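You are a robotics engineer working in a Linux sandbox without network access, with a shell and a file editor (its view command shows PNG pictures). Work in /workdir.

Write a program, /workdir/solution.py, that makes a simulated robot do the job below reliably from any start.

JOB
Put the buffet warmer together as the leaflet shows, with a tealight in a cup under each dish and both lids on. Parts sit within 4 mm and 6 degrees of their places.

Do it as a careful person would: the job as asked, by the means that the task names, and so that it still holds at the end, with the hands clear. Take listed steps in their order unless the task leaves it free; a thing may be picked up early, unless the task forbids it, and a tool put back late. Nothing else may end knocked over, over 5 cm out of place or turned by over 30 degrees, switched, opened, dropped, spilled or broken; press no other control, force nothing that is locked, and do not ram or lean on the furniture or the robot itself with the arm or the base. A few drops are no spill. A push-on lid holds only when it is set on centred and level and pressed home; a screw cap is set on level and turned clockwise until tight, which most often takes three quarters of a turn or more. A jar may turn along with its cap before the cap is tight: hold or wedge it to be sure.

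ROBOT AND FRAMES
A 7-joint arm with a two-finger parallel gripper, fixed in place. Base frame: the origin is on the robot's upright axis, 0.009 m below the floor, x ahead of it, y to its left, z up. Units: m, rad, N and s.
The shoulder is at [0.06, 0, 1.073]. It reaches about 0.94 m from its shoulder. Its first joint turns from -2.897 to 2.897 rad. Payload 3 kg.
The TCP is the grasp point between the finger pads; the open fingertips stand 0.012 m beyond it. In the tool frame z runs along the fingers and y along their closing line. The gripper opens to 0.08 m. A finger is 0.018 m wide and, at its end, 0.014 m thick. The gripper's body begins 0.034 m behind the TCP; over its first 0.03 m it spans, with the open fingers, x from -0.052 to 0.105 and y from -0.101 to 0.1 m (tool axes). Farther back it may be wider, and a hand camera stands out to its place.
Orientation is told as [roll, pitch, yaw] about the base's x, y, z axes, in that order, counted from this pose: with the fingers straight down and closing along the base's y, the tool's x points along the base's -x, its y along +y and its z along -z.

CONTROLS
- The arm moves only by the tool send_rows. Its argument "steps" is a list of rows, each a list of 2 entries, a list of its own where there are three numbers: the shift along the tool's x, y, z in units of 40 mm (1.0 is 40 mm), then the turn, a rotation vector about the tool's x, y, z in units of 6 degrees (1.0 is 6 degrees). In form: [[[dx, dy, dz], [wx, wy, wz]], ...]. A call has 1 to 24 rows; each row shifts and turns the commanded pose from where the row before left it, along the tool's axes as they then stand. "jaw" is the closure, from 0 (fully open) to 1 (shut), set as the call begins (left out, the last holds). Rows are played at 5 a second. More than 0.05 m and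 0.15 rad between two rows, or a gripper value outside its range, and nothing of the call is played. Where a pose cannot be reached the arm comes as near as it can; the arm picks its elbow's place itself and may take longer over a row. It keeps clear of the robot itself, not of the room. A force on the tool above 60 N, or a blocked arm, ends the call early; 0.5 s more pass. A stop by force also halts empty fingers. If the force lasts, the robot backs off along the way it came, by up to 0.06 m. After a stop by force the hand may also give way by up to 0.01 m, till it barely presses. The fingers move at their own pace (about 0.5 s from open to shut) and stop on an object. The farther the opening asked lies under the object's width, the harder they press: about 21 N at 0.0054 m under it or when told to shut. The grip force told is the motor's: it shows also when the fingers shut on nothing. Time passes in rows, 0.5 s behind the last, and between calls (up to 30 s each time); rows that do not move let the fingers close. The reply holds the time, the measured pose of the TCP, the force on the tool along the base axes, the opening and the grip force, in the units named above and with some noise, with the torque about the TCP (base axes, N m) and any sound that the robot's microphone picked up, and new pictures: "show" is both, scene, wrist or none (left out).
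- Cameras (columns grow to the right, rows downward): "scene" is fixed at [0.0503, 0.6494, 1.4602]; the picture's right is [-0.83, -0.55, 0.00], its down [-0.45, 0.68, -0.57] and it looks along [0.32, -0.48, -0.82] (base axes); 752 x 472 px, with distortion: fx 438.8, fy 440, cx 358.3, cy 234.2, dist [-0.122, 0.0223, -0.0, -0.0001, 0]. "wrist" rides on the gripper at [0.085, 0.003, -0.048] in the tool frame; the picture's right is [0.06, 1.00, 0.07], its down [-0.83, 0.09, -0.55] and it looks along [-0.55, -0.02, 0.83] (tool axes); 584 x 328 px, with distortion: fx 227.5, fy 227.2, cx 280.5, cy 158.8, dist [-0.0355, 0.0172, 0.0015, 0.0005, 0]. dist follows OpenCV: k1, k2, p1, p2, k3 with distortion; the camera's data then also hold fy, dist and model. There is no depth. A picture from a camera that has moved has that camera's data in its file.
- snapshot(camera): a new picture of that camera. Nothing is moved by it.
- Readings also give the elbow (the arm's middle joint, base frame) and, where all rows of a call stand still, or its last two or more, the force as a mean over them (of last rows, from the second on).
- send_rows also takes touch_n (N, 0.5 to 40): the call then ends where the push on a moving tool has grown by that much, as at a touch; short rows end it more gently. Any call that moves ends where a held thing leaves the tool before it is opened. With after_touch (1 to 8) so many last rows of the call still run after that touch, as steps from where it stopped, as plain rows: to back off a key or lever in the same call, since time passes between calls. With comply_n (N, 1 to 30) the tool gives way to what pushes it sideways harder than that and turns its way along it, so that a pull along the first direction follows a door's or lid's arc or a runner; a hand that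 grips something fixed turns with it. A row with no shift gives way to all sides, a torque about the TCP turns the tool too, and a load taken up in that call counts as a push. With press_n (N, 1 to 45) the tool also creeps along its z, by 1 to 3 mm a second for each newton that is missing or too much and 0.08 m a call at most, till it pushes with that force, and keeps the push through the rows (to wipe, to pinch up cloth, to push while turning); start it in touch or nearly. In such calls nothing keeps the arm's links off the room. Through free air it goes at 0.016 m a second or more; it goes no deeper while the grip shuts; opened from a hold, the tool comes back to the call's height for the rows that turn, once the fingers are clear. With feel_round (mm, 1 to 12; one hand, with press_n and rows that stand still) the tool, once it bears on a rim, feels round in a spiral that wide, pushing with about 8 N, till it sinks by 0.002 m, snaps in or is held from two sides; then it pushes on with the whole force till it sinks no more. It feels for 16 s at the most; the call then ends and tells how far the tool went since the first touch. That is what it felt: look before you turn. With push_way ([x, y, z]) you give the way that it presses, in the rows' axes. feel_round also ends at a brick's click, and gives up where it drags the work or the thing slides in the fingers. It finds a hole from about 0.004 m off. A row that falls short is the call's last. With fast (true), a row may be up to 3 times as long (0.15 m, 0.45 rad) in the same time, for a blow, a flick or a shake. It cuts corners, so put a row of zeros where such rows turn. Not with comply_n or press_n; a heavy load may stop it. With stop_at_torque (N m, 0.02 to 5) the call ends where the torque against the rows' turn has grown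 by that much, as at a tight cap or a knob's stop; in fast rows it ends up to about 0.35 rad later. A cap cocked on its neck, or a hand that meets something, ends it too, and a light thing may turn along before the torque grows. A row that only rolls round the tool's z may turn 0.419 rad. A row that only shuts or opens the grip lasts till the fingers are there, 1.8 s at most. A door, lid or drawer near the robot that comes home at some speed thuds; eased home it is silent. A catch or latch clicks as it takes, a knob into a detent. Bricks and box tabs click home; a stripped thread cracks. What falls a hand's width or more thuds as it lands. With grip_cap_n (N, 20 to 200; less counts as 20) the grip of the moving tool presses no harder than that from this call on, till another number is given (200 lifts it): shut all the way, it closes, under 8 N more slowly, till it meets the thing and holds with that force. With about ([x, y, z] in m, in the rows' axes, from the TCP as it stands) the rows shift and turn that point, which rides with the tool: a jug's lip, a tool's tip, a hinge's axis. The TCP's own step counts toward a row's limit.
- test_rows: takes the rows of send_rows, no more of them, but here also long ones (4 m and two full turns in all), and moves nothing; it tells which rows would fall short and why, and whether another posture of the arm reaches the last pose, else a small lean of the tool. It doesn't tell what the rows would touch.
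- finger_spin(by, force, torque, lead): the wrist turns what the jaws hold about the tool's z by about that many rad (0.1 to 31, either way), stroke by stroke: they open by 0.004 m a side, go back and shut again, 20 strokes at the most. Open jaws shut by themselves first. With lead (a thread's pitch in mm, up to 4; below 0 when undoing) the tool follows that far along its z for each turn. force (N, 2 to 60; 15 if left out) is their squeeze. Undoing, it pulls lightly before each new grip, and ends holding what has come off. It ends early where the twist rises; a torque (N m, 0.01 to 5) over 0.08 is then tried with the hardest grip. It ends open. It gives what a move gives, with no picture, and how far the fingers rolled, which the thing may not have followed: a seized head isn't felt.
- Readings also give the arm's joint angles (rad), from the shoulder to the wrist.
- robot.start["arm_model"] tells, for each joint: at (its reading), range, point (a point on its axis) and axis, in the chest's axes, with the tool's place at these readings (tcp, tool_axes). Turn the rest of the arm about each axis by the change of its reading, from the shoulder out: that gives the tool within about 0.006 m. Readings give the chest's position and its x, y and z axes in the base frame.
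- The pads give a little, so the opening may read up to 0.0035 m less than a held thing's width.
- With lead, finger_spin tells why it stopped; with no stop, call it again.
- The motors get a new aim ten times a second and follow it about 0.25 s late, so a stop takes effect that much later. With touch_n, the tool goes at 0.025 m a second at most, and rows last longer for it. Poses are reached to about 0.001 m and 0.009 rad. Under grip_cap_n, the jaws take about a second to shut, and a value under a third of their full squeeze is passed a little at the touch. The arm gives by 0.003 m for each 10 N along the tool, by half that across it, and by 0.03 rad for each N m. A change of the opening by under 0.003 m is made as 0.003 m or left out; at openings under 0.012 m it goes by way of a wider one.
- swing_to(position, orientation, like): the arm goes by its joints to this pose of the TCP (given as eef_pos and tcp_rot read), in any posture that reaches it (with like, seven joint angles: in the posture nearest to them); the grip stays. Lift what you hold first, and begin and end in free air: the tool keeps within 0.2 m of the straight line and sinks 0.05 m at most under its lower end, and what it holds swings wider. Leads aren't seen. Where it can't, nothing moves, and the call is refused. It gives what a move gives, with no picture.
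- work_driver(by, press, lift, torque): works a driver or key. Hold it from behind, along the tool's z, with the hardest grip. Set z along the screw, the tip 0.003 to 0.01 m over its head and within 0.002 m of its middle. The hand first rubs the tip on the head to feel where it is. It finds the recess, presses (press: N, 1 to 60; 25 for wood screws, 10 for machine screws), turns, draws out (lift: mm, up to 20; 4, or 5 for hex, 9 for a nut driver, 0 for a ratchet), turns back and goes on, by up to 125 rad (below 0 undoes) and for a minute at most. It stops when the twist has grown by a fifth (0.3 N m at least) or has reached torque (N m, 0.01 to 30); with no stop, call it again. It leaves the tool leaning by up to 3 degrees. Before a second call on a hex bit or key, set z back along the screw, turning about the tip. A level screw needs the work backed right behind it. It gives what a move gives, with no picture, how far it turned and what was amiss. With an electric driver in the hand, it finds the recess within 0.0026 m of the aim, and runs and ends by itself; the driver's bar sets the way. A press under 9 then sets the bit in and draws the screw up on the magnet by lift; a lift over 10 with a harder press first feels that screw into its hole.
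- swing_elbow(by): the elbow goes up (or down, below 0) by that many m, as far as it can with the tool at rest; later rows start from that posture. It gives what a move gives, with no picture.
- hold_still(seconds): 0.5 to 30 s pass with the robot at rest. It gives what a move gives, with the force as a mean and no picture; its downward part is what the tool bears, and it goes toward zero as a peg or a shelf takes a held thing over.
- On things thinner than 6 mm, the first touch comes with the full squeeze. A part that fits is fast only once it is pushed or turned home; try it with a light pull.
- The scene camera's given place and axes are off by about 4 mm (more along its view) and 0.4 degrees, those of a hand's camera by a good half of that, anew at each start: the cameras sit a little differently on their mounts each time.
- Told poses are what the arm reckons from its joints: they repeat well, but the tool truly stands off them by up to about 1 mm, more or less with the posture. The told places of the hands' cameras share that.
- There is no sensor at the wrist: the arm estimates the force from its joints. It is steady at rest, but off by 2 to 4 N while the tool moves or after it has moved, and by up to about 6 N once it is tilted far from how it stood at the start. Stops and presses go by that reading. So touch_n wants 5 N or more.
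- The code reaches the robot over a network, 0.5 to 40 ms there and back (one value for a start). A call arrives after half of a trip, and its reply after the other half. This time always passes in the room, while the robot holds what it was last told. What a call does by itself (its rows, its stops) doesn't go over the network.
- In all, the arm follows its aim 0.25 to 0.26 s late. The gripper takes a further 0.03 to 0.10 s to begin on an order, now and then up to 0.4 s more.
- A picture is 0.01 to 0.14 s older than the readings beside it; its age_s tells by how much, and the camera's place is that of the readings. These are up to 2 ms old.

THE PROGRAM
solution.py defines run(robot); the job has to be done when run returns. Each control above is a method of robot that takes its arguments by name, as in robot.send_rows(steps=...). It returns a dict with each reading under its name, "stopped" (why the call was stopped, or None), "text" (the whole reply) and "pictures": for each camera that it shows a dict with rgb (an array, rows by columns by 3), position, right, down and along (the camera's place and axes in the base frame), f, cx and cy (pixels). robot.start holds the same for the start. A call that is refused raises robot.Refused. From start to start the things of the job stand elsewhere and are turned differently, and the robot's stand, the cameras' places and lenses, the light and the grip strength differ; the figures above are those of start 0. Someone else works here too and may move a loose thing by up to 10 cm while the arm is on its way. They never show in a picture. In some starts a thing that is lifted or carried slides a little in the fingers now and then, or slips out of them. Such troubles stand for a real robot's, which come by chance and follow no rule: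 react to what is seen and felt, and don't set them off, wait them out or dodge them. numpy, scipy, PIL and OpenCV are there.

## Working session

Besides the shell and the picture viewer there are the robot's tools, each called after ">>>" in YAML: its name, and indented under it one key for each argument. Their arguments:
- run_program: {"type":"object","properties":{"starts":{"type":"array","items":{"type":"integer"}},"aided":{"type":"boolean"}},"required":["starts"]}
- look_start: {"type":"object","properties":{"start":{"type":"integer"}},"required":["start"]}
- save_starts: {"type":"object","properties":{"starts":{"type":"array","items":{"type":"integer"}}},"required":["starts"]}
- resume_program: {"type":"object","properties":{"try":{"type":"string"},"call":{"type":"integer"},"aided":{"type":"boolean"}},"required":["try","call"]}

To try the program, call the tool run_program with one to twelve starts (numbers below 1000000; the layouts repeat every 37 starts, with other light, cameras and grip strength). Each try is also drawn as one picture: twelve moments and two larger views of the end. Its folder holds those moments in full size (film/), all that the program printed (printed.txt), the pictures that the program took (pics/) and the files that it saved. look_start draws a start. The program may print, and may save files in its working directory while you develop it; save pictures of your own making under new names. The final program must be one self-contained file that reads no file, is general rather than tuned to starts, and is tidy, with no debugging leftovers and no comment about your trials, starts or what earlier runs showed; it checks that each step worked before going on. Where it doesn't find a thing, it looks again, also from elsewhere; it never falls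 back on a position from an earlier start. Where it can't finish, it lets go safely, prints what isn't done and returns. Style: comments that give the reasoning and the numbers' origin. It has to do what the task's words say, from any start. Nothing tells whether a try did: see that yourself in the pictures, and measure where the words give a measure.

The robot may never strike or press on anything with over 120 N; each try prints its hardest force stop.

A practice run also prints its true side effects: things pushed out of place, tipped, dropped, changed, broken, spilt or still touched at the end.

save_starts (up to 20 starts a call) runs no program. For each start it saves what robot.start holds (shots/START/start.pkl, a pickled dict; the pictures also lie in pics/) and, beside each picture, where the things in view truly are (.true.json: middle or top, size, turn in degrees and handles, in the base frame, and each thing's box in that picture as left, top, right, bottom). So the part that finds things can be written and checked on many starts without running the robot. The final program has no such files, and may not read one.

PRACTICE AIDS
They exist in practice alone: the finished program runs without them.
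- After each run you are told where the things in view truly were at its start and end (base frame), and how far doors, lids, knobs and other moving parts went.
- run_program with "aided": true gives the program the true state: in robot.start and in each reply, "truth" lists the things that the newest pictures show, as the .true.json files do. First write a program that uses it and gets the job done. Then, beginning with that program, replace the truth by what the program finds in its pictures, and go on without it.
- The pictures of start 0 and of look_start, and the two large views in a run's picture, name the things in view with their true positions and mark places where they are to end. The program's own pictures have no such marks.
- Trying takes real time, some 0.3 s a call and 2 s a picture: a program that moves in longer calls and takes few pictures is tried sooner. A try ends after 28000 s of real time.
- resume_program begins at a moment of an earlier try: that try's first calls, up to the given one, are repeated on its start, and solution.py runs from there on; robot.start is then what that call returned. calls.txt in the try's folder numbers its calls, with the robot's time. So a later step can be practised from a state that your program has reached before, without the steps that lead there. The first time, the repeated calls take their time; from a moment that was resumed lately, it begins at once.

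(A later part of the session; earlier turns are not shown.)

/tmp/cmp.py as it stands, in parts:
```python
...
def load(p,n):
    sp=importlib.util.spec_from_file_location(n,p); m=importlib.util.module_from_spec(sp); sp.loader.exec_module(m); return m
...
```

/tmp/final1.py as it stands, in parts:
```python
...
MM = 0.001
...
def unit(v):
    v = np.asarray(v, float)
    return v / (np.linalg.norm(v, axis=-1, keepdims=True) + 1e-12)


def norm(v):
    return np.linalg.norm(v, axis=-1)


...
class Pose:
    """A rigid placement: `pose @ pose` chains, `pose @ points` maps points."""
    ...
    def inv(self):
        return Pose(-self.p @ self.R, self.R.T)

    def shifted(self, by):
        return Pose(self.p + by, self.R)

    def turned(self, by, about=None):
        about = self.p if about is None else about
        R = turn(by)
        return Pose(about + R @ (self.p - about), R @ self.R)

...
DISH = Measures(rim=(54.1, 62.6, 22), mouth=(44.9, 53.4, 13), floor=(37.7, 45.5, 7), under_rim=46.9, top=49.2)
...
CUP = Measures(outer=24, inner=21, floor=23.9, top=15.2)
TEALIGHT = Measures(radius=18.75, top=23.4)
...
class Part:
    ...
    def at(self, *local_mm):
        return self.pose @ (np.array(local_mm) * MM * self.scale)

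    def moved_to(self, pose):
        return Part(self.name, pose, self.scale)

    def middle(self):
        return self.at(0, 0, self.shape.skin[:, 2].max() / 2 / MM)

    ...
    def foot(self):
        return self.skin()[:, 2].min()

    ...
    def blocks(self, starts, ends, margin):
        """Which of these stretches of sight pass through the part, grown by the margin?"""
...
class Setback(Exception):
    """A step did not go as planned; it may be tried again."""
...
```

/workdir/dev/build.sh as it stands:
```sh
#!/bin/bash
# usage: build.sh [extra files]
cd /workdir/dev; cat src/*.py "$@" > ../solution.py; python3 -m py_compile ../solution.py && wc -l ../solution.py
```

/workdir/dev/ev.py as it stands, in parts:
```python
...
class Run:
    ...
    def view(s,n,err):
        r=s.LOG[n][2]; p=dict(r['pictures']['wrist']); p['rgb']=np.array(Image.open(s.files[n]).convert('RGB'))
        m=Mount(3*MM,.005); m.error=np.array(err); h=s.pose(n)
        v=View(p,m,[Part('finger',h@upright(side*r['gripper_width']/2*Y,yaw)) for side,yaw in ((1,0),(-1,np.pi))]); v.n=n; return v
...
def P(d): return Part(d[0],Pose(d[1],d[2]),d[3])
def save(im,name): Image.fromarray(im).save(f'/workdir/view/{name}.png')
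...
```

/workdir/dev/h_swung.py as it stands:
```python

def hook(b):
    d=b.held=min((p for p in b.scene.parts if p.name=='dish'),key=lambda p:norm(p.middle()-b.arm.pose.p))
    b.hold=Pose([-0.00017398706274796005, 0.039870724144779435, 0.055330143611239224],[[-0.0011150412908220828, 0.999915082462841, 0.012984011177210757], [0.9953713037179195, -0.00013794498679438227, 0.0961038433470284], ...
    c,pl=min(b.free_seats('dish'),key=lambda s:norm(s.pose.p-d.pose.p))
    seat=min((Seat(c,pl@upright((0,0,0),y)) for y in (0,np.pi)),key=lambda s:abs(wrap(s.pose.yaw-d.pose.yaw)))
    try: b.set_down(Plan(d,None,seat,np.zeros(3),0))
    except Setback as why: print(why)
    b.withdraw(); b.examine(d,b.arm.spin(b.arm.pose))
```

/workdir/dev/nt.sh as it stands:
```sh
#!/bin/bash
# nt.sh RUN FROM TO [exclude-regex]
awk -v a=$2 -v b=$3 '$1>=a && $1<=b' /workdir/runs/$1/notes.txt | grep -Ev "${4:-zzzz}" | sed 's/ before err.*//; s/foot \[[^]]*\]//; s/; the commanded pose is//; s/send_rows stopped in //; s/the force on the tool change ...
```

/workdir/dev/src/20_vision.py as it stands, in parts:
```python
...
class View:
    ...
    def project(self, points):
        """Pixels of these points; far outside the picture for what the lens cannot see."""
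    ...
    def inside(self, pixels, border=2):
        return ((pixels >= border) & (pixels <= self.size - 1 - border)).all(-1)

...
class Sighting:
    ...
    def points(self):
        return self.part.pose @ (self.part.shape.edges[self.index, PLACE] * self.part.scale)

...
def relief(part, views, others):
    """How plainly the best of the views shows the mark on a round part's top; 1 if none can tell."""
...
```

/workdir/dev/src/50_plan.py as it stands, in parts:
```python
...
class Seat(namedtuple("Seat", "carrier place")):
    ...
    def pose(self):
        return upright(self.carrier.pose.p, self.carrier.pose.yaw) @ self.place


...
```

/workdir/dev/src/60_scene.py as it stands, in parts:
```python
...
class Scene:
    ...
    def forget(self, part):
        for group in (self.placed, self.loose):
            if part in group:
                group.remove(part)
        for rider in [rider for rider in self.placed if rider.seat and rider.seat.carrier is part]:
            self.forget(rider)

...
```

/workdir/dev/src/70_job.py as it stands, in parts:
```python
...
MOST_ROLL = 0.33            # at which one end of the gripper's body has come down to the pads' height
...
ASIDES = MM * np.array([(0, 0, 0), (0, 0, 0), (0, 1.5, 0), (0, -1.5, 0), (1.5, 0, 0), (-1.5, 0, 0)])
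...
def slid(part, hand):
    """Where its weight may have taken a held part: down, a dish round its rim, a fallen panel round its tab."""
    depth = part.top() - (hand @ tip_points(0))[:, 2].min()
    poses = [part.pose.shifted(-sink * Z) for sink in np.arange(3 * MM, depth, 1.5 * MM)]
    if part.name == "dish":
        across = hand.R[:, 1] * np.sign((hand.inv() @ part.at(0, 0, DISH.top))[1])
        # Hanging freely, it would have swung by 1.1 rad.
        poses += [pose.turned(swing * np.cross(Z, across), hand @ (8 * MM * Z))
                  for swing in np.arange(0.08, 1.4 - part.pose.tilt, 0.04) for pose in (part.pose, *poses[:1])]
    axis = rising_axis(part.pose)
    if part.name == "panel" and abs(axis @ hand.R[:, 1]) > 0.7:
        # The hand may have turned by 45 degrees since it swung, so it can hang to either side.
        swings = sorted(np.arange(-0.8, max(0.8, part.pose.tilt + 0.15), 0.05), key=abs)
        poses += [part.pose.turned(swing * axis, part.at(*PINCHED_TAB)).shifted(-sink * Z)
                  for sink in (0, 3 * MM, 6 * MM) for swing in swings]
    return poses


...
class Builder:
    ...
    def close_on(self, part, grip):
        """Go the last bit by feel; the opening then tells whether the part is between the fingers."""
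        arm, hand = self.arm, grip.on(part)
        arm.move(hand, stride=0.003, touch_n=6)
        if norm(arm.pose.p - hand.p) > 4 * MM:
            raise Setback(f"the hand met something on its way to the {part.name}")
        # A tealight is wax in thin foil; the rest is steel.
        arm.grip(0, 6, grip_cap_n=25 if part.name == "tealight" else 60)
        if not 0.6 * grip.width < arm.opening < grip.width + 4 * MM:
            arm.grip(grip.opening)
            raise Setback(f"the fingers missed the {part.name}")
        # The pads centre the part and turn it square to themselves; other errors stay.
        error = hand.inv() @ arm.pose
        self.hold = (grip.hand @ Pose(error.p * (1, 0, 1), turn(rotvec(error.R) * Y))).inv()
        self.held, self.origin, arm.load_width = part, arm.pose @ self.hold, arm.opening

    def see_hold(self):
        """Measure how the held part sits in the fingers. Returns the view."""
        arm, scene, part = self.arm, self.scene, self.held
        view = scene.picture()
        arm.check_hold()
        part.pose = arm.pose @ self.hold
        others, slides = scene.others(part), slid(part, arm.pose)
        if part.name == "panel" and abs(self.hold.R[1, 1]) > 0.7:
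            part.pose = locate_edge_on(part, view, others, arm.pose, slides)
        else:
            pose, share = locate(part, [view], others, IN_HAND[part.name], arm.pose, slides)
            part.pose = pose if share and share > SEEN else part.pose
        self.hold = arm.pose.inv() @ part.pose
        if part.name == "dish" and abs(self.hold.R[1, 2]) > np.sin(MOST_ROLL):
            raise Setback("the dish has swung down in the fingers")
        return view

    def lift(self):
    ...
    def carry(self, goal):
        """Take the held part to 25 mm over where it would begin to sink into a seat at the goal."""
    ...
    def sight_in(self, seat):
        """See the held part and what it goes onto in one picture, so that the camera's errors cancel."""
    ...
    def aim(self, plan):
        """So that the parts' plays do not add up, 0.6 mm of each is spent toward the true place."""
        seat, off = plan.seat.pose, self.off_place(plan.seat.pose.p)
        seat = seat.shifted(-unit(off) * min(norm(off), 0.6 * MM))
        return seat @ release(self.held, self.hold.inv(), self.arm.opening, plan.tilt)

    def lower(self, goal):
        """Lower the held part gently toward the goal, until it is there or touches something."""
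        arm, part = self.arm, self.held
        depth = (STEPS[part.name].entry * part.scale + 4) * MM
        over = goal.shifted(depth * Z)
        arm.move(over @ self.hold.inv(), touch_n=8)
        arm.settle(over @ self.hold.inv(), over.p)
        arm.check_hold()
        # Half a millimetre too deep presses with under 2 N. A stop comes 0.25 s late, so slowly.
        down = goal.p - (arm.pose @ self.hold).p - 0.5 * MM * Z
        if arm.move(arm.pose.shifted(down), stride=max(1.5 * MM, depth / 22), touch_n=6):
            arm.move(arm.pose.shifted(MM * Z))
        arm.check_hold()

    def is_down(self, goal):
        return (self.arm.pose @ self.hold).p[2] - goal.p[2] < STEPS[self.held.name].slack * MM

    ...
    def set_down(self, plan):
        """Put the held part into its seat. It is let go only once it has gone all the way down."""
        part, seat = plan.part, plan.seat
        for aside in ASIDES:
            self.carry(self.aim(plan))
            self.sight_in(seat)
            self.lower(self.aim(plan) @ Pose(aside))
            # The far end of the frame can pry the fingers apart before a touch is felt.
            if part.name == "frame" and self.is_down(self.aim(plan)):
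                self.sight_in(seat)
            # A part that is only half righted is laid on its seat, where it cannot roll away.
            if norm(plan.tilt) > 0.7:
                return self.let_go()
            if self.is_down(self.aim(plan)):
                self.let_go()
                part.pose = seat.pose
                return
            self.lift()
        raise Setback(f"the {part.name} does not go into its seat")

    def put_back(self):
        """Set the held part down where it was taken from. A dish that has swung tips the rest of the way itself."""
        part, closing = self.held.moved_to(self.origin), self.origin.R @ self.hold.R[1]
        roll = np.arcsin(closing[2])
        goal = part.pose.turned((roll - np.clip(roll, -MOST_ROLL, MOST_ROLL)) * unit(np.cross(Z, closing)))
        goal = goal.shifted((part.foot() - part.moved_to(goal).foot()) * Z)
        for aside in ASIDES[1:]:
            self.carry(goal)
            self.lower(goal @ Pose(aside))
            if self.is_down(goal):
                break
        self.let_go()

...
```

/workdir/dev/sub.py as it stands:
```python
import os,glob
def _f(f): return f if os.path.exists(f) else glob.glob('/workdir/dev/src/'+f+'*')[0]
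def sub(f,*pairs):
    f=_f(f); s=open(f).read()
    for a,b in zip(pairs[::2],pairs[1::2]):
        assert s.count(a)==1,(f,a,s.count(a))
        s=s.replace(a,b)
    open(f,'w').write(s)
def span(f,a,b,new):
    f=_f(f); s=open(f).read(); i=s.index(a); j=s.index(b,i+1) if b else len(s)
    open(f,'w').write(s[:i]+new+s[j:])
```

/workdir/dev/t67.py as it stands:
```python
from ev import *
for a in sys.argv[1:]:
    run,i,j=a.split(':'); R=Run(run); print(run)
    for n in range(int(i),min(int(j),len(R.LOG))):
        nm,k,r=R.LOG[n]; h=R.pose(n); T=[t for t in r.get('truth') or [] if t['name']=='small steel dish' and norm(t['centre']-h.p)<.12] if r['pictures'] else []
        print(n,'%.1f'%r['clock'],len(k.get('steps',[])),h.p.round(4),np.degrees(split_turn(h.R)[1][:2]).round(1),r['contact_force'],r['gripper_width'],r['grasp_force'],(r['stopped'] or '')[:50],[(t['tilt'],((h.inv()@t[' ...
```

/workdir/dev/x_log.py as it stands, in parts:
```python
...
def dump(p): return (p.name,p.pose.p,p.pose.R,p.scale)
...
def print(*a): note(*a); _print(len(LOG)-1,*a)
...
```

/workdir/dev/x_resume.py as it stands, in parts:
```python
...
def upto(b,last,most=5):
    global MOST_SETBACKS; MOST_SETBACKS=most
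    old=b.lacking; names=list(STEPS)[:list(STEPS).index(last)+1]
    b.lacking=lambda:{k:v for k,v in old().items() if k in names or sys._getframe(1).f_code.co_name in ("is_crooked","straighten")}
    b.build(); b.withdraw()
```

```bash
cd /workdir/dev; cat > /tmp/e.py <<'E'
from sub import sub
sub('70','''        # Hanging freely, it would have swung by 1.1 rad.
        poses += [pose.turned(swing * np.cross(Z, across), hand @ (8 * MM * Z))
                  for swing in np.arange(0.08, 1.4 - part.pose.tilt, 0.04) for pose in (part.pose, *poses[:1])]
''','''        pinch = part.at(*(part.pose.inv() @ hand @ (6 * MM * Z))[:2] / (MM * part.scale), DISH.under_rim)
        # The swing ends after a quarter turn, with the rim flat between the pads.
        poses += [pose.turned(swing * np.cross(Z, across), pinch)
                  for swing in np.arange(0.08, 1.65 - part.pose.tilt, 0.04) for pose in (part.pose, *poses[:1])]
''','''        if part.name == "dish" and abs(self.hold.R[1, 2]) > np.sin(MOST_ROLL):
            raise Setback("the dish has swung down in the fingers")
        return view
''','''        return view
''','''            self.sight_in(seat)
            self.lower(self.aim(plan) @ Pose(aside))
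''','''            self.sight_in(seat)
            if part.name == "dish" and abs(self.hold.R[1, 2]) > np.sin(MOST_ROLL):
                raise Setback("the dish has swung down in the fingers")
            self.lower(self.aim(plan) @ Pose(aside))
''','''    def put_back(self):
        """Set the held part down where it was taken from. A dish that has swung tips the rest of the way itself."""
        part, closing = self.held.moved_to(self.origin), self.origin.R @ self.hold.R[1]
        roll = np.arcsin(closing[2])
        goal = part.pose.turned((roll - np.clip(roll, -MOST_ROLL, MOST_ROLL)) * unit(np.cross(Z, closing)))
        goal = goal.shifted((part.foot() - part.moved_to(goal).foot()) * Z)
        for aside in ASIDES[1:]:
            self.carry(goal)
            self.lower(goal @ Pose(aside))
            if self.is_down(goal):
                break
''','''    def aim_back(self):
        """The pose that the held part was taken from, tipped by what the hand cannot make up for by rolling."""
        part, hand = self.held.moved_to(self.origin), self.origin @ self.hold.inv()
        axis = unit(np.cross(Z, self.arm.pose.R[:, 1]) @ self.arm.pose.R @ hand.R.T)
        roll = np.arctan2(hand.R[2, 1], hand.R[:, 1] @ np.cross(axis, Z))
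        tipped = part.moved_to(part.pose.turned((roll - np.clip(roll, -MOST_ROLL, MOST_ROLL)) * axis, part.middle()))
        return tipped.pose.shifted((part.foot() - tipped.foot()) * Z)

    def put_back(self):
        """Set the held part down where it was taken from."""
        for aside in ASIDES[1:]:
            self.carry(self.aim_back())
            self.see_hold()
            self.lower(self.aim_back() @ Pose(aside))
            if self.is_down(self.aim_back()):
                break
''','''        self.held, self.origin, arm.load_width = part, arm.pose @ self.hold, arm.opening
''','''        self.held, self.origin = part, arm.pose @ self.hold
        # A dish that has swung down is still held, by the faces of its rim.
        arm.load_width = (DISH.top - DISH.under_rim) * MM if part.name == "dish" else arm.opening
''')
E
PYTHONPATH=. python3 /tmp/e.py; ./build.sh x_log.py x_resume.py h_swung.py
```

```text
2272 ../solution.py
```

>>> resume_program:
  try: "048_start23"
  call: 333
  aided: true

```text
start 23: the program ran to its end; ended at 612 s after 18 calls; force stops 0; side effects: none; picture: runs/053_start23/film.png
truly, at the start (base frame, m): warmer base middle [0.737, 0.169, 0.746], turned -77.0 degrees; top frame middle [0.554, 0.133, 0.748], turned -79.0 degrees; side panel middle [0.724, -0.095, 0.792], turned 81.0 degrees; burner cup middle [0.598, -0.088, 0.749], turned 63.0 degrees; tealight middle [0.683, -0.093, 0.752], turned -84.0 degrees; small steel dish middle [0.536, 0.505, 0.765], turned 113.0 degrees; small steel lid middle [0.74, 0.567, 0.757], turned 167.0 degrees; side panel middle [0.787, -0.105, 0.792], turned 92.0 degrees; burner cup middle [0.65, -0.231, 0.741], turned -133.0 degrees; tealight middle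 [0.653, -0.167, 0.752], turned -41.0 degrees; small steel dish middle [0.701, 0.39, 0.765], turned 65.0 degrees; small steel lid middle [0.552, 0.367, 0.757], turned 167.0 degrees; slotted board middle [0.694, -0.108, 0.745], turned -88.0 degrees
truly, at the end (base frame, m): warmer base middle [0.737, 0.169, 0.746], turned -77.0 degrees; top frame middle [0.737, 0.17, 0.847], turned -77.0 degrees; side panel middle [0.762, 0.059, 0.793], turned 13.0 degrees; burner cup middle [0.749, 0.118, 0.75], turned 75.0 degrees; small steel dish middle [0.725, 0.222, 0.816], turned 103.0 degrees; small steel lid middle [0.74, 0.567, 0.757], turned 167.0 degrees; side panel middle [0.711, 0.28, 0.793], turned -167.0 degrees; burner cup middle [0.724, 0.221, 0.75], turned -35.0 degrees; tealight middle [0.75, 0.118, 0.757], turned -32.0 degrees; small steel dish middle [0.701, 0.39, 0.765], turned 65.0 degrees; small steel lid middle [0.552, 0.367, 0.757], turned 167.0 degrees; buffet warmer leaflet middle [0.998, 0.092, 0.867], turned -88.0 degrees; serving board middle [0.625, 0.466, 0.738], turned -76.0 degrees; slotted board middle [0.695, -0.109, 0.745], turned -88.0 degrees
18 c -1,0,z17 -1,-1,z17|t -1,-1,z25 -0,1,z25|p -0,-0,z64 -1,-0,z64|f -1,0,z122|d -1,0,z88 -171,15,z33|l -334,92,z25 -182,-136,z25
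```

```bash
cd /workdir/dev; ./nt.sh 053_start23 1 100 | cut -c1-170; python3 t67.py 053_start23:1:30 | cut -c1-130
```

```text
  1   in hand dish [0.2,-0.2,-1.3] [1.3 0.4 0. ]  0.0115 err [0.6,1.0,0.5] tilt 6.1/6
  1 track frame 1 0.93 [-0.1,-0.2,0.1] err [0.3,0.6,-0.1] tilt 0.0/0
  8   down True [-0.3,1.1,-0.5] [-2.2,-1.1,1.3]
 17 track dish 2 0.92 [-0.0,-0.0,0.0] err [0.2,0.6,-0.4] tilt 0.2/0
 18 c -1,0,z17 -1,-1,z17|t -1,-1,z25 -0,1,z25|p -0,-0,z64 -1,-0,z64|f -1,0,z122|d -1,0,z88 -171,15,z33|l -334,92,z25 -182,-136,z25
053_start23
1 584.8 2 [0.7356 0.1797 0.9203] [-0.7  0.4] [1.1, -0.2, -1.0] 0.0115 24.2  [(6, array([ 1., 40., 33.]))]
2 587.6 2 [0.7354 0.1798 0.8987] [-1.2  0.2] [0.1, -1.5, -1.5] 0.0115 24.3  []
3 588.5 2 [0.7364 0.1805 0.8991] [-1.2  0.2] [-1.4, -2.3, -1.3] 0.0115 23.6  []
4 589.5 2 [0.7355 0.1797 0.8998] [-1.2  0.2] [-1.6, -2.3, -2.0] 0.0115 23.6  []
5 590.4 2 [0.7349 0.1806 0.8987] [-1.2  0.2] [-1.0, -1.5, -2.0] 0.0115 24.3  []
6 591.3 2 [0.7354 0.1796 0.8994] [-1.2  0.2] [-1.3, -1.4, -2.0] 0.0115 24.2  []
7 592.3 2 [0.7362 0.1802 0.8989] [-1.2  0.2] [-0.4, -1.5, -1.4] 0.0115 24.2  []
8 597.6 24 [0.7355 0.1813 0.8511] [-1.2  0.5] [-2.2, -1.1, 1.3] 0.0115 23.8  []
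9 599.1 4 [0.7355 0.1816 0.851 ] [-1.2  0.5] [-2.1, -0.8, 0.9] 0.0215 0.2  []
10 600.9 6 [0.7351 0.1815 0.8903] [-1.2  0.5] [-1.9, -0.5, 1.1] 0.0215 0.0  []
11 602.6 6 [0.7352 0.1811 0.9644] [-1.2  0.5] [-0.6, -1.6, -0.8] 0.0215 0.1  []
12 604.1 3 [0.7352 0.1811 0.9644] [-1.2  0.5] [-0.7, -1.8, -0.8] 0.0799 0.0  []
13 605.3 3 [0.7352 0.1811 0.9644] [-1.2  0.5] [-0.6, -1.7, -0.8] 0.0799 0.1  []
14 606.4 3 [0.7215 0.221  0.9526] [-0.1  0. ] [-1.4, 0.4, 2.2] 0.0799 0.1  []
15 607.4 2 [0.7215 0.2207 0.9525] [-0.1  0. ] [-1.4, 0.2, 2.3] 0.0799 0.0  []
16 610.6 13 [0.7257 0.2178 0.9527] [0.1 0.2] [-3.2, 0.6, -0.3] 0.0799 0.1  []
17 611.5 2 [0.7257 0.2177 0.9526] [0.1 0.2] [-3.2, 0.6, -0.3] 0.0799 0.0  []
18 612.4 1 [0.7257 0.2177 0.9526] [0.1 0.2] [-3.2, 0.5, -0.2] 0.0799 0.1  []
```

```bash
cd /workdir/dev; cat > /tmp/e.py <<'E'
from sub import sub
sub('70','''        over = goal.shifted(depth * Z)
''','''        # A dish arrives tilted; going along its own axis keeps its foot in the middle of the hole.
        over = goal.shifted(depth * (goal.R[:, 2] if goal.tilt < 0.15 else Z))
''')
E
PYTHONPATH=. python3 /tmp/e.py; sed -i 's/load_width=.012/load_width=.0023/' h_swung.py; ./build.sh x_log.py x_resume.py h_swung.py
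```

```text
2273 ../solution.py
```

>>> resume_program:
  try: "048_start23"
  call: 349
  aided: true

```text
start 23: the program ran to its end; ended at 642 s after 18 calls; force stops 0; side effects: none; picture: runs/054_start23/film.png
truly, at the start (base frame, m): warmer base middle [0.737, 0.169, 0.746], turned -77.0 degrees; top frame middle [0.554, 0.133, 0.748], turned -79.0 degrees; side panel middle [0.724, -0.095, 0.792], turned 81.0 degrees; burner cup middle [0.598, -0.088, 0.749], turned 63.0 degrees; tealight middle [0.683, -0.093, 0.752], turned -84.0 degrees; small steel dish middle [0.536, 0.505, 0.765], turned 113.0 degrees; small steel lid middle [0.74, 0.567, 0.757], turned 167.0 degrees; side panel middle [0.787, -0.105, 0.792], turned 92.0 degrees; burner cup middle [0.65, -0.231, 0.741], turned -133.0 degrees; tealight middle [0.653, -0.167, 0.752], turned -41.0 degrees; small steel dish middle [0.701, 0.39, 0.765], turned 65.0 degrees; small steel lid middle [0.552, 0.367, 0.757], turned 167.0 degrees; slotted board middle [0.694, -0.108, 0.745], turned -88.0 degrees
truly, at the end (base frame, m): warmer base middle [0.737, 0.169, 0.746], turned -77.0 degrees; tealight middle [0.724, 0.221, 0.757], turned -106.0 degrees; small steel dish middle [0.535, 0.503, 0.784], turned 113.0 degrees; small steel lid middle [0.74, 0.567, 0.757], turned 167.0 degrees; side panel middle [0.711, 0.28, 0.793], turned -167.0 degrees; burner cup middle [0.724, 0.221, 0.75], turned -35.0 degrees; small steel dish middle [0.701, 0.39, 0.765], turned 65.0 degrees; small steel lid middle [0.552, 0.367, 0.757], turned 167.0 degrees; serving board middle [0.625, 0.466, 0.738], turned -76.0 degrees
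2 the dish has swung down in the fingers
18 c -1,0,z17 -1,-1,z17|t -1,-1,z25 -0,1,z25|p -0,-0,z64 -1,-0,z64|f 0,1,z122|d -318,-122,z54t72 -171,15,z33|l -334,92,z25 -182,-136,z25
```

```bash
cd /workdir/dev; ./nt.sh 054_start23 1 100 | cut -c1-170; python3 t67.py 054_start23:1:24 | cut -c1-130
```

```text
  2   in hand dish [-0.8,6.0,3.1] [54.1  0.1  0.5]  0.0078 err [0.8,1.9,-1.6] tilt 58.2/59
  2 track frame 1 0.87 [1.3,-5.8,0.1] err [-0.3,1.1,-0.0] tilt 0.0/0
  2 the dish has swung down in the fingers
  6   in hand dish [0.1,4.3,5.5] [30.1 -0.1  0.2]  0.0022 err [0.0,2.6,-1.3] tilt 70.7/71
  8   down True [-0.2,-0.7,-0.1] [-2.1,0.3,2.7]
 17 track dish 2 0.76 [-0.3,-0.4,-2.1] err [-0.0,1.2,-3.4] tilt 72.2/72
 17 track dish 2 0.76 [-0.0,-0.0,-0.0] err [-0.1,1.2,-3.5] tilt 72.2/72
 18 c -1,0,z17 -1,-1,z17|t -1,-1,z25 -0,1,z25|p -0,-0,z64 -1,-0,z64|f 0,1,z122|d -318,-122,z54t72 -171,15,z33|l -334,92,z25 -182,-136,z25
054_start23
1 606.3 2 [0.7359 0.1794 0.9188] [-1.   0.7] [-0.1, -1.0, 0.8] 0.0096 24.2  []
2 607.2 2 [0.7358 0.1804 0.9196] [-1.4  0.6] [-0.6, 2.0, 1.4] 0.0078 23.5  [(59, array([ 0.,  3., 55.]))]
3 609.9 4 [0.7354 0.1799 0.982 ] [-1.1  0.7] [-1.0, 0.4, 0.6] 0.0022 23.5  []
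4 613.7 16 [0.5446 0.4852 0.9825] [-18.8   0.9] [-1.3, 0.4, -0.4] 0.0022 23.8  []
5 617.6 3 [0.5444 0.4843 0.903 ] [-19.    0.4] [-2.3, 0.1, 0.8] 0.0022 23.6  []
6 618.5 2 [0.5444 0.4843 0.9026] [-19.    0.4] [-2.7, 0.2, 0.6] 0.0022 23.9  [(71, array([  0., -22.,  54.]))]
7 620.8 2 [0.5357 0.5064 0.8912] [-18.9   0.9] [-1.7, 0.9, -0.9] 0.0022 24.3  []
8 626.2 24 [0.5352 0.5055 0.8431] [-18.9   0.8] [-2.1, 0.3, 2.7] 0.0022 23.6  []
9 627.5 4 [0.5353 0.5054 0.8418] [-18.9   0.8] [-1.0, 1.3, 0.4] 0.0126 0.0  []
10 629.2 6 [0.535  0.5052 0.8816] [-18.9   0.8] [-2.4, -0.9, 0.4] 0.0126 0.0  []
11 631.2 7 [0.5351 0.506  0.9655] [-18.9   0.8] [-1.8, 0.0, 1.9] 0.0126 0.0  []
12 632.7 3 [0.5351 0.506  0.9654] [-18.9   0.8] [-1.8, 0.0, 1.9] 0.0799 0.0  []
13 633.9 3 [0.5351 0.5061 0.9654] [-18.9   0.8] [-1.6, 0.0, 1.9] 0.0799 0.0  []
14 635.2 4 [0.5317 0.5019 0.9199] [0. 0.] [-1.3, -0.9, 0.1] 0.0799 0.1  []
15 636.1 2 [0.5316 0.5018 0.9201] [-0.1  0. ] [-1.5, -0.9, 0.2] 0.0799 0.1  []
16 639.3 13 [0.5375 0.5001 0.9198] [0.2 0.2] [-1.8, -0.1, 0.9] 0.0799 0.0  []
17 640.2 2 [0.5374 0.5001 0.9198] [0.1 0.2] [-1.8, -0.2, 0.8] 0.0799 0.1  []
18 641.7 1 [0.5373 0.5002 0.9198] [0.1 0.2] [-1.8, -0.2, 0.8] 0.0799 0.0  []
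```

```bash
cd /workdir/dev; python3 - <<'E'
from ev import *
R=Run('049_start26'); print([(n,os.path.basename(f)[:3]) for n,f in R.files.items() if 90<n<140])
E
awk '{d=$2-p; p=$2; if($1>=105&&$1<=225) printf "%d:%.1f ",$1,d}' ../runs/048_start26/calls.txt; ./nt.sh 049_start26 90 140 | grep PICK | cut -c1-100; cat h_panel.py
```

```text
[(97, '120'), (99, '122'), (103, '127'), (105, '129'), (109, '134'), (118, '144'), (122, '148'), (132, '159'), (134, '162'), (138, '166')]
105:5.9 106:4.4 107:4.4 108:0.9 109:1.5 110:0.9 111:1.0 112:0.9 113:2.3 114:2.1 115:1.7 116:0.9 117:1.7 118:5.4 119:3.3 120:3.6 121:1.0 122:1.7 123:0.9 124:1.0 125:2.9 126:1.5 127:1.7 128:1.3 129:0.9 130:1.3 131:2.6 132:0.9 133:3.1 134:0.9 135:2.3 136:1.1 137:2.5 138:0.9 139:3.4 140:0.9 141:3.4 142:0.9 143:2.9 144:0.9 145:3.6 146:4.9 147:0.9 148:3.2 149:0.9 150:2.8 151:4.9 152:3.8 153:0.9 154:1.5 155:2.7 156:2.2 157:1.3 158:3.5 159:1.3 160:5.4 161:1.7 162:0.9 163:2.5 164:0.9 165:3.4 166:0.9 167:3.5 168:0.9 169:3.7 170:5.4 171:0.9 172:2.9 173:0.9 174:3.1 175:5.4 176:1.9 177:3.6 178:0.9 179:1.5 180:2.9 181:2.2 182:1.7 183:0.9 184:1.7 185:4.2 186:3.4 187:0.9 188:1.8 189:0.9 190:0.9 191:0.9 192:0.9 193:3.0 194:1.5 195:1.7 196:1.1 197:0.9 198:1.3 199:2.3 200:0.9 201:3.1 202:1.0 203:1.9 204:1.1 205:1.3 206:0.9 207:3.4 208:0.9 209:3.3 210:0.9 211:3.0 212:0.9 213:3.0 214:4.5 215:0.9 216:3.2 217:0.9 218:5.0 219:1.9 220:4.3 221:0.9 222:1.5 223:1.1 224:0.9 225:2.3 105 PICK tealight cost 0.01 [0.0,0.0,21.6] lean [0. 0. 0.] q [ 0.28  0.78  0.    1.76 -0.01  0.59  0
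140 PICK tealight cost 0.03 [0.0,0.0,21.6] lean [0. 0. 0.] q [ 0.27  1.23  0.    0.91 -0.01  1.    0
def hook(b): upto(b,'panel',8)
```

```bash
cd /workdir/dev; python3 mkresume.py 049_start26 134; cat > h_tumbled.py <<'E'
def hook(b):
    for p in list(b.scene.placed):
        if p.name=='tealight': b.scene.forget(p); b.spot=p.middle()
    upto(b,'tealight',8)
E
./build.sh x_log.py x_resume.py h_tumbled.py
```

```text
2268 ../solution.py
```

>>> resume_program:
  try: "048_start26"
  call: 200
  aided: true

```text
start 26: the program ran to its end; ended at 942 s after 272 calls; force stops 0; side effects: none; picture: runs/055_start26/film.png
truly, at the start (base frame, m): warmer base middle [0.569, 0.496, 0.745], turned -55.0 degrees; top frame middle [0.41, 0.376, 0.746], turned -48.0 degrees; side panel middle [0.721, 0.295, 0.792], turned 134.0 degrees; burner cup middle [0.582, 0.223, 0.747], turned 56.0 degrees; tealight middle [0.811, 0.208, 0.743], turned -39.0 degrees; small steel dish middle [0.171, 0.701, 0.764], turned -109.0 degrees; small steel lid middle [0.312, 0.77, 0.756], turned -150.0 degrees; side panel middle [0.741, 0.315, 0.792], turned 125.0 degrees; burner cup middle [0.625, 0.291, 0.747], turned -138.0 degrees; tealight middle [0.691, 0.183, 0.751], turned 83.0 degrees; small steel dish middle [0.373, 0.649, 0.764], turned -140.0 degrees; small steel lid middle [0.263, 0.567, 0.756], turned 133.0 degrees; slotted board middle [0.687, 0.261, 0.743], turned -46.0 degrees
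truly, at the end (base frame, m): warmer base middle [0.57, 0.497, 0.745], turned -55.0 degrees; top frame middle [0.41, 0.376, 0.746], turned -48.0 degrees; side panel middle [0.721, 0.295, 0.792], turned 134.0 degrees; burner cup middle [0.602, 0.452, 0.748], turned 123.0 degrees; tealight middle [0.602, 0.452, 0.756], turned 23.0 degrees; small steel dish middle [0.171, 0.701, 0.764], turned -109.0 degrees; small steel lid middle [0.312, 0.77, 0.756], turned -150.0 degrees; side panel middle [0.741, 0.315, 0.792], turned 125.0 degrees; burner cup middle [0.539, 0.541, 0.748], turned -109.0 degrees; tealight middle [0.539, 0.539, 0.756], turned 1.0 degrees; small steel dish middle [0.373, 0.649, 0.764], turned -140.0 degrees; small steel lid middle [0.263, 0.567, 0.756], turned 133.0 degrees; slotted board middle [0.687, 0.261, 0.743], turned -46.0 degrees; buffet warmer leaflet middle [0.814, 0.64, 0.865], turned -22.0 degrees
61 Setback: the tealight does not yet sit right.
116 Setback: the tealight does not yet sit right.
179 Setback: the tealight does not yet sit right.
272 c 1,0,z17 1,-0,z17|t 1,0,z25 2,-1,z25|p 135,8,z63 130,36,z63|f 7,-200,z15|d -341,-210,z33 -183,-74,z33|l -317,-55,z25 -179,-211,z25
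```

```bash
cd /workdir/dev; ./nt.sh 055_start26 1 300 | cut -c1-150 | head -60
```

```text
  2 STOCK
 10 track cup 4 0.60 [-0.9,-0.5,0.0] err [-0.7,0.0,0.1] tilt 0.0/0
 10 track cup 4 0.64 [0.1,-0.0,0.0] err [-0.6,0.0,0.1] tilt 0.0/0
 10 stock: missing [] [('tealight','err [0.5,-0.3,-0.6] tilt 0.6/180')] 2s
 18 track tealight 2 0.95 [0.0,-0.0,0.0] err [1.0,0.2,-1.6] tilt 175.8/180
 18   seat tealight [0.7,1.0,-1.3] tilt 175.8 yaw -3.4
 18 PICK tealight cost 17.83 [-2.1,1.1,-4.5] lean [  0. 154.   0.] q [ 0.63  0.99  0.    1.31 -0.17  0.33  0.25] ('cup',106)
 23 track tealight 1 0.65 [0.6,0.6,0.0] err [1.6,0.8,-1.6] tilt 175.8/180
 31   held 0.0348 23.3 [ 0.932  0.862 -0.182  1.855  0.398 -0.072 -0.072]
 33   in hand tealight [-1.3,-0.1,-1.0] [-0.   2.3  0. ]  0.0348 err [0.6,-0.4,-0.4] tilt 178.2/180
 38   in hand tealight [-3.0,0.2,4.0] [-0.  7. -0.]  0.0348 err [0.9,-1.1,-3.3] tilt 99.5/105
 38 track cup 1 0.72 [-2.7,1.2,0.0] err [-2.5,1.5,0.1] tilt 0.0/0
 54 track cup 2 0.76 [2.6,-1.4,0.0] err [-0.0,0.3,0.0] tilt 0.0/0
 54 track tealight 2 0.75 [2.5,0.9,-0.7] err [0.6,-1.5,-0.3] tilt 103.7/108
 61 track tealight 2 0.75 [-0.1,0.1,-0.1] err [0.5,-1.4,-0.3] tilt 75.7/108
 61   seat tealight [0.1,0.6,9.1] tilt 75.7 yaw -2.0
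 61 Setback: the tealight does not yet sit right.
 63 STOCK
 71 track cup 4 0.64 [0.1,0.1,0.0] err [0.2,0.1,0.1] tilt 0.0/0
 71 stock: missing [] [] 2s
 84 track tealight 2 0.78 [0.1,0.1,-0.3] err [0.6,-0.3,-1.2] tilt 74.5/108
 84   seat tealight [1.4,1.1,8.2] tilt 74.5 yaw 0.8
 84 PICK tealight cost 1.19 [-5.8,-2.7,17.6] lean [  0. -34.  -0.] q [ 1.01  1.17  0.    1.01 -0.67  1.32 -0.93] ('cup',0)
 89 track tealight 1 0.73 [-0.9,-0.1,0.0] err [-0.2,-0.3,-1.2] tilt 74.5/108
 95   held 0.0351 22.7 [ 1.189  1.201 -0.318  1.025 -0.361  1.255 -1.03 ]
 97   in hand tealight [3.6,-0.0,-2.7] [ 0.1 -2.4  0. ]  0.0351 err [1.3,-1.1,2.7] tilt 72.1/108
101   in hand tealight [-0.9,0.2,0.9] [-0.  -0.3 -0. ]  0.0351 err [-0.9,-1.5,-0.0] tilt 0.4/179
101 track cup 1 0.91 [-1.6,0.7,0.0] err [-0.5,-0.4,0.1] tilt 0.0/0
104   down True [-0.5,0.1,0.1] [2.4,-1.0,-0.2]
116 track tealight 2 0.91 [0.0,-0.0,0.1] err [-0.6,0.2,-1.3] tilt 175.7/180
116   seat tealight [-0.5,0.2,-0.9] tilt 175.7 yaw -28.4
116 Setback: the tealight does not yet sit right.
118 STOCK
127 stock: missing [] [] 2s
135 track tealight 2 0.95 [0.0,-0.0,-0.1] err [0.3,-0.4,-1.8] tilt 175.8/180
135   seat tealight [-0.7,-1.1,-1.5] tilt 175.8 yaw -23.4
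135 PICK tealight cost 16.75 [2.2,6.4,-3.4] lean [  -0. -121.   -0.] q [0.62 1.36 0.   0.75 0.85 1.56 0.89] ('cup',86)
140 track tealight 1 0.89 [0.5,0.2,0.0] err [0.8,-0.2,-1.8] tilt 175.8/180
148   held 0.0384 23.5 [ 0.644  1.375 -0.058  0.719  0.901  1.59   0.88 ]
150   in hand tealight [-2.5,0.3,0.8] [-0. -0. -0.]  0.0351 err [0.7,-0.6,-3.7] tilt 175.8/175
155   in hand tealight [2.4,0.3,-2.2] [-0.   0.7 -0. ]  0.0351 err [-0.5,0.2,0.4] tilt 86.6/90
155 track cup 1 0.84 [-0.1,1.0,0.0] err [-0.3,0.3,0.2] tilt 0.0/0
171 track tealight 2 0.80 [0.9,0.7,-4.6] err [0.1,0.1,0.0] tilt 87.3/90
179 track tealight 2 0.81 [0.1,0.0,-0.1] err [0.1,0.1,-0.1] tilt 87.3/90
179   seat tealight [0.3,0.3,6.1] tilt 87.3 yaw 17.2
179 Setback: the tealight does not yet sit right.
181 STOCK
189 track cup 4 0.63 [0.3,0.2,-0.0] err [0.1,-0.1,0.2] tilt 0.0/0
189 track cup 4 0.64 [-0.0,-0.0,-0.0] err [0.0,-0.1,0.1] tilt 0.0/0
189 stock: missing [] [] 2s
202 track tealight 2 0.74 [-0.1,-0.0,0.1] err [-0.1,0.3,0.2] tilt 85.0/90
202   seat tealight [0.1,0.5,6.5] tilt 85.0 yaw 16.7
202 PICK tealight cost 1.54 [2.1,8.2,17.3] lean [  0. -35.   0.] q [ 0.9   1.28  0.    0.85 -0.73  1.55 -0.85] ('cup',0)
207 track tealight 1 0.72 [-0.5,0.6,0.0] err [-0.6,0.9,0.3] tilt 85.0/90
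213   held 0.0351 23.6 [ 1.089  1.299 -0.382  0.897 -0.379  1.44  -0.944]
215   in hand tealight [1.4,-0.1,-0.1] [ 0.   4.7 -0. ]  0.0351 err [-0.1,0.1,1.7] tilt 89.7/90
219   in hand tealight [0.8,-0.1,0.1] [ 0.1  1.  -0. ]  0.0351 err [-1.0,-1.4,-0.1] tilt 0.9/1
219 track cup 1 0.85 [0.0,0.5,0.0] err [-0.3,0.3,0.3] tilt 0.0/0
226   down True [0.9,0.2,2.4] [1.0,0.5,4.2]
235 track tealight 2 0.91 [-0.1,-0.2,-0.0] err [-0.4,0.5,-0.3] tilt 2.4/0
```

```bash
cd /workdir/dev; cat > t70.py <<'E'
from t59 import *
R=Run('055_start26'); ims=[]; cases=[]
for lo,hi in ((10,18),(44,61),(72,84),(105,116),(160,179),(190,202)):
    e=[e for e in R.EV if e[0]=='track' and e[2][0]=='tealight' and lo<e[1][-1]<=hi and norm(e[3][1]-[.6,.452,.75])<.04][-1]; p=P(e[3]); O=[P(d) for d in e[4]]
    f=p.moved_to(p.pose.turned(np.pi*p.pose.R[:,0],p.middle()))
    if hi in(61,84): p,f=f,p
    for n in [n for n in R.files if lo<n<=hi]:
        v=R.view(n,e[5]); cases.append((v,p,O))
        c=v.project(p.middle()[None])[0]; r=int(30*MM*v.focal[0]/((v.pose.inv()@p.middle())[2]))
        im=cv2.resize(cv2.getRectSubPix(gam(v.rgb,.7),(2*r,2*r),tuple(map(float,c))),(160,160),interpolation=cv2.INTER_CUBIC)
        cv2.putText(im,'%d w%.1f f%.1f'%(n,relief(p,[v],O),relief(f,[v],O)),(2,11),0,.4,(255,255,0),1); ims.append(im)
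pickle.dump(cases,open('/tmp/cases2.pkl','wb'))
while len(ims)%8: ims.append(ims[0]*0)
save(np.vstack([np.hstack(ims[i:i+8]) for i in range(0,len(ims),8)]),'ev')
E
python3 t70.py
```

```text
Traceback (most recent call last):
  File "/workdir/dev/t70.py", line 4, in <module>
    e=[e for e in R.EV if e[0]=='track' and e[2][0]=='tealight' and lo<e[1][-1]<=hi and norm(e[3][1]-[.6,.452,.75])<.04][-1]; p=P(e[3]); O=[P(d) for d in e[4]]
      ~~~~~~~~~~~~~~~~~~~~~~~~~~~~~~~~~~~~~~~~~~~~~~~~~~~~~~~~~~~~~~~~~~~~~~~~~~~~~~~~~~~~~~~~~~~~~~~~~~~~~~~~~~~~~~~~~~^^^^
IndexError: list index out of range
```

View /workdir/view/ev.png

```text
The path /workdir/view/ev.png does not exist. Please provide a valid path.
```

```bash
cd /workdir/dev; sed -i 's/\[.6,.452,.75\])<.04/[.57,.496,.75])<.09/' t70.py; python3 t70.py
```

```text
(no output)
```

View /workdir/view/ev.png

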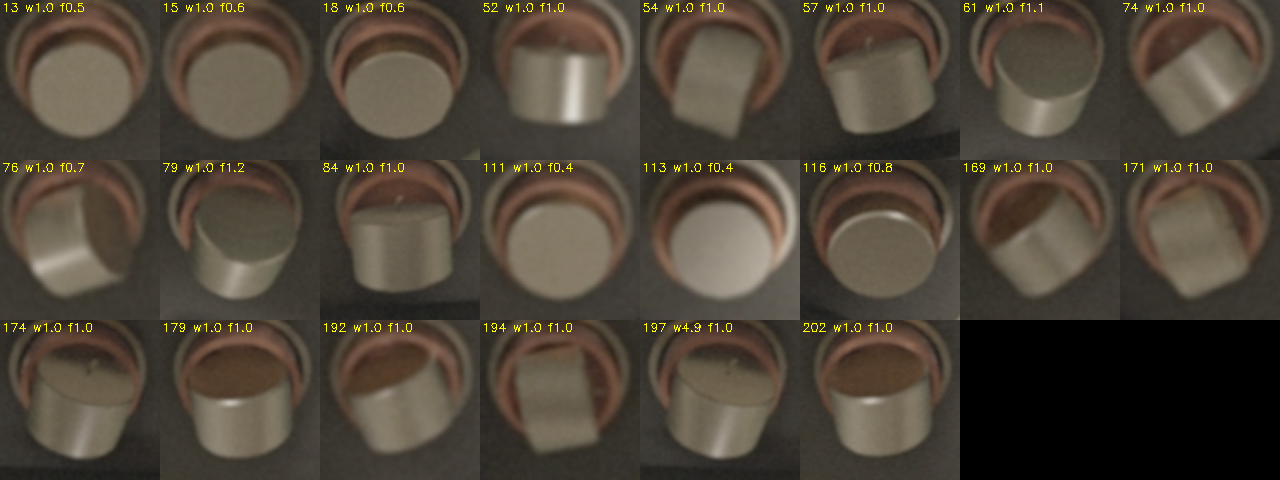

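```bash
cd /workdir/dev; cat > e.py <<'E'
from sub import sub
sub('20','''        if (unit(eye - points[0]) @ part.pose.R[:, 2] > 0.3 and view.inside(pixels).all()
                and not any(other.blocks(points, eye, MM).any() for other in others + view.hiders)):
''','''        ray = eye - points.mean(0)
        # A cup counts as solid, though a wick can be seen a little below its rim.
        hidden = any(other.blocks(points + 6 * MM * unit(ray), eye, MM).any() for other in others + view.hiders)
        if unit(ray) @ part.pose.R[:, 2] > 0.3 and view.inside(pixels).all() and not hidden:
''','''            contrasts.append(np.ptp(marks) / (light.mean() + 10))
''','''            # Unlike the grain, a wick fades with distance.
            contrasts.append(np.ptp(marks) / (light.mean() + 30) * norm(ray) / 0.21)
''','''# What marks a round part's top, a cup's inside or a wick: the radius and height (mm) of a disc round
# it, and the contrast that parts it from a bare foot. A foot gives half of that, a mark three times it.
MARKS = {"cup": (18, CUP.top, 0.11), "tealight": (7, TEALIGHT.top + 2.5, 0.05)}
''','''# What marks a round part's top, a cup's inside or a wick: the radius and height (mm) of a disc round it, and
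# the contrast that parts it from a bare foot 0.21 m away. A foot gives half of that, a mark three times it.
MARKS = {"cup": (18, CUP.top, 0.09), "tealight": (7, TEALIGHT.top + 2.5, 0.042)}
''')
E
python3 e.py; cat > t71.py <<'E'
from t59 import *
fl=lambda p:p.moved_to(p.pose.turned(np.pi*p.pose.R[:,0],p.middle()))
print([(v.n,round(float(relief(p,[v],O)),1),round(float(relief(fl(p),[v],O)),1)) for v,p,O in pickle.load(open('/tmp/cases2.pkl','rb'))])
W={0,1,2,19,21,23,35,36,37,38,42,47,51,54,56,57}
C=pickle.load(open('/tmp/cases.pkl','rb'))
for w in (1,0): print([(i,round(float(r),1)) for i,(v,p) in enumerate(C) for q in (p,fl(p)) for r in [relief(q,[v],[])] if r!=1 and (i in W)==w])
Rs={}; A=[]
for run,n,f,d,c,r,e,err in pickle.load(open('/tmp/wicks.pkl','rb')):
    R=Rs.get(run) or Rs.setdefault(run,Run(run)); A.append((d,relief(P(e),[R.view(n,err)],[])))
A=np.array(A)
for m in (A[:,0]<.17,(A[:,0]>.17)&(A[:,0]<.25)): print(np.percentile(A[m,1],(0,2,10,50)).round(2))
E
python3 t71.py
```

```text
[(13, 1.0, 0.5), (15, 1.0, 0.5), (18, 1.0, 0.3), (52, 1.0, 1.0), (54, 1.0, 1.0), (57, 1.0, 1.0), (61, 1.0, 0.6), (74, 1.0, 1.0), (76, 1.0, 0.6), (79, 1.0, 0.6), (84, 1.0, 1.0), (111, 1.0, 0.3), (113, 1.0, 0.4), (116, 1.0, 0.4), (169, 1.0, 1.0), (171, 1.0, 1.0), (174, 3.3, 1.0), (179, 1.0, 0.5), (192, 1.0, 1.0), (194, 1.0, 1.0), (197, 2.6, 1.0), (202, 1.0, 0.5)]
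[(0, 1.6), (1, 0.7), (2, 3.3), (19, 1.5), (21, 1.5), (23, 1.8), (42, 17.2), (47, 2.2), (51, 2.2), (54, 3.8), (56, 3.7), (57, 3.8)]
[(3, 0.4), (9, 0.6), (11, 0.4), (12, 0.4), (13, 0.4), (14, 0.4), (15, 0.2), (16, 0.5), (17, 0.2), (25, 0.9), (28, 0.7), (30, 0.7), (32, 0.4), (33, 0.6), (34, 0.2), (39, 1.6), (40, 2.3), (41, 4.4), (43, 1.4), (44, 2.3), (45, 0.5), (49, 0.5)]
[1.74 1.79 2.01 2.97]
[0.72 1.26 1.71 2.85]
```

```bash
cd /workdir/dev; ./build.sh x_log.py; python3 lint.py; cat src/*.py | awk 'length>120'; df -h /workdir | tail -1
```

```text
2241 ../solution.py
undefined {'why'}
unused ['__getattr__', '_', '__matmul__', '__init__']
unused attrs set()
blank runs [] trailing 0
['import sys,pickle,time,traceback', 'def vs_truth(p):', "    T=[t for t in (LOG[-1][2].get('truth') or []) if NAMES.get(t['name'])==p.name]", "    if sh is not None and (sys._getframe(2).f_code.co_name!='review' or sh<.65 or norm(p.pose.p-b[1])>.002): note('track',p.name,len(V),'%.2f'%sh,mm(p.pose.p-b[1]),vs_truth(p))", "    note('STOCK'); EV.append(('stock',len(LOG),a,[dump(q) for q in s.placed],[dump(q) for q in s.loose],s.mount.error)); K=s.parts; t=time.process_time(); old(s,*a); note('stock: missing',[n for n in KIT if s.missing(n)],[(p.name,vs_truth(p)) for p in s.parts if p not in K],'%.0fs'%(time.process_time()-t))", "    note('  in hand',p.name,mm(d.p),np.degrees(rotvec(d.R)).round(1),'foot',mm(s.hold.p-b.p),s.arm.opening,vs_truth(p),'before',vs_truth(p.moved_to(s.arm.pose@b))); return r", "    T=spy.send_rows(steps=[STILL],show='both').get('truth')", "    B=[t for l in LOG for t in l[2].get('truth') or [] if t['name']=='warmer base'][-1]", "    b=upright([*B['centre'][:2],B['foot_top_z'][0]],np.radians(B['yaw'])); sc=[t['size'][0]/.28 for l in LOG for t in l[2].get('truth') or [] if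 t['name']=='top frame'][0]", "            ts=[t for t in l[2].get('truth') or [] if NAMES.get(t['name'])==nm]", "    note('cpu',time.process_time()-t); pickle.dump((LOG,EV),open('log.pkl','wb')); open('notes.txt','w').write('\\n'.join(TXT)+'\\n')"]
/dev/vda        252G  7.1G   75G   9% /
```

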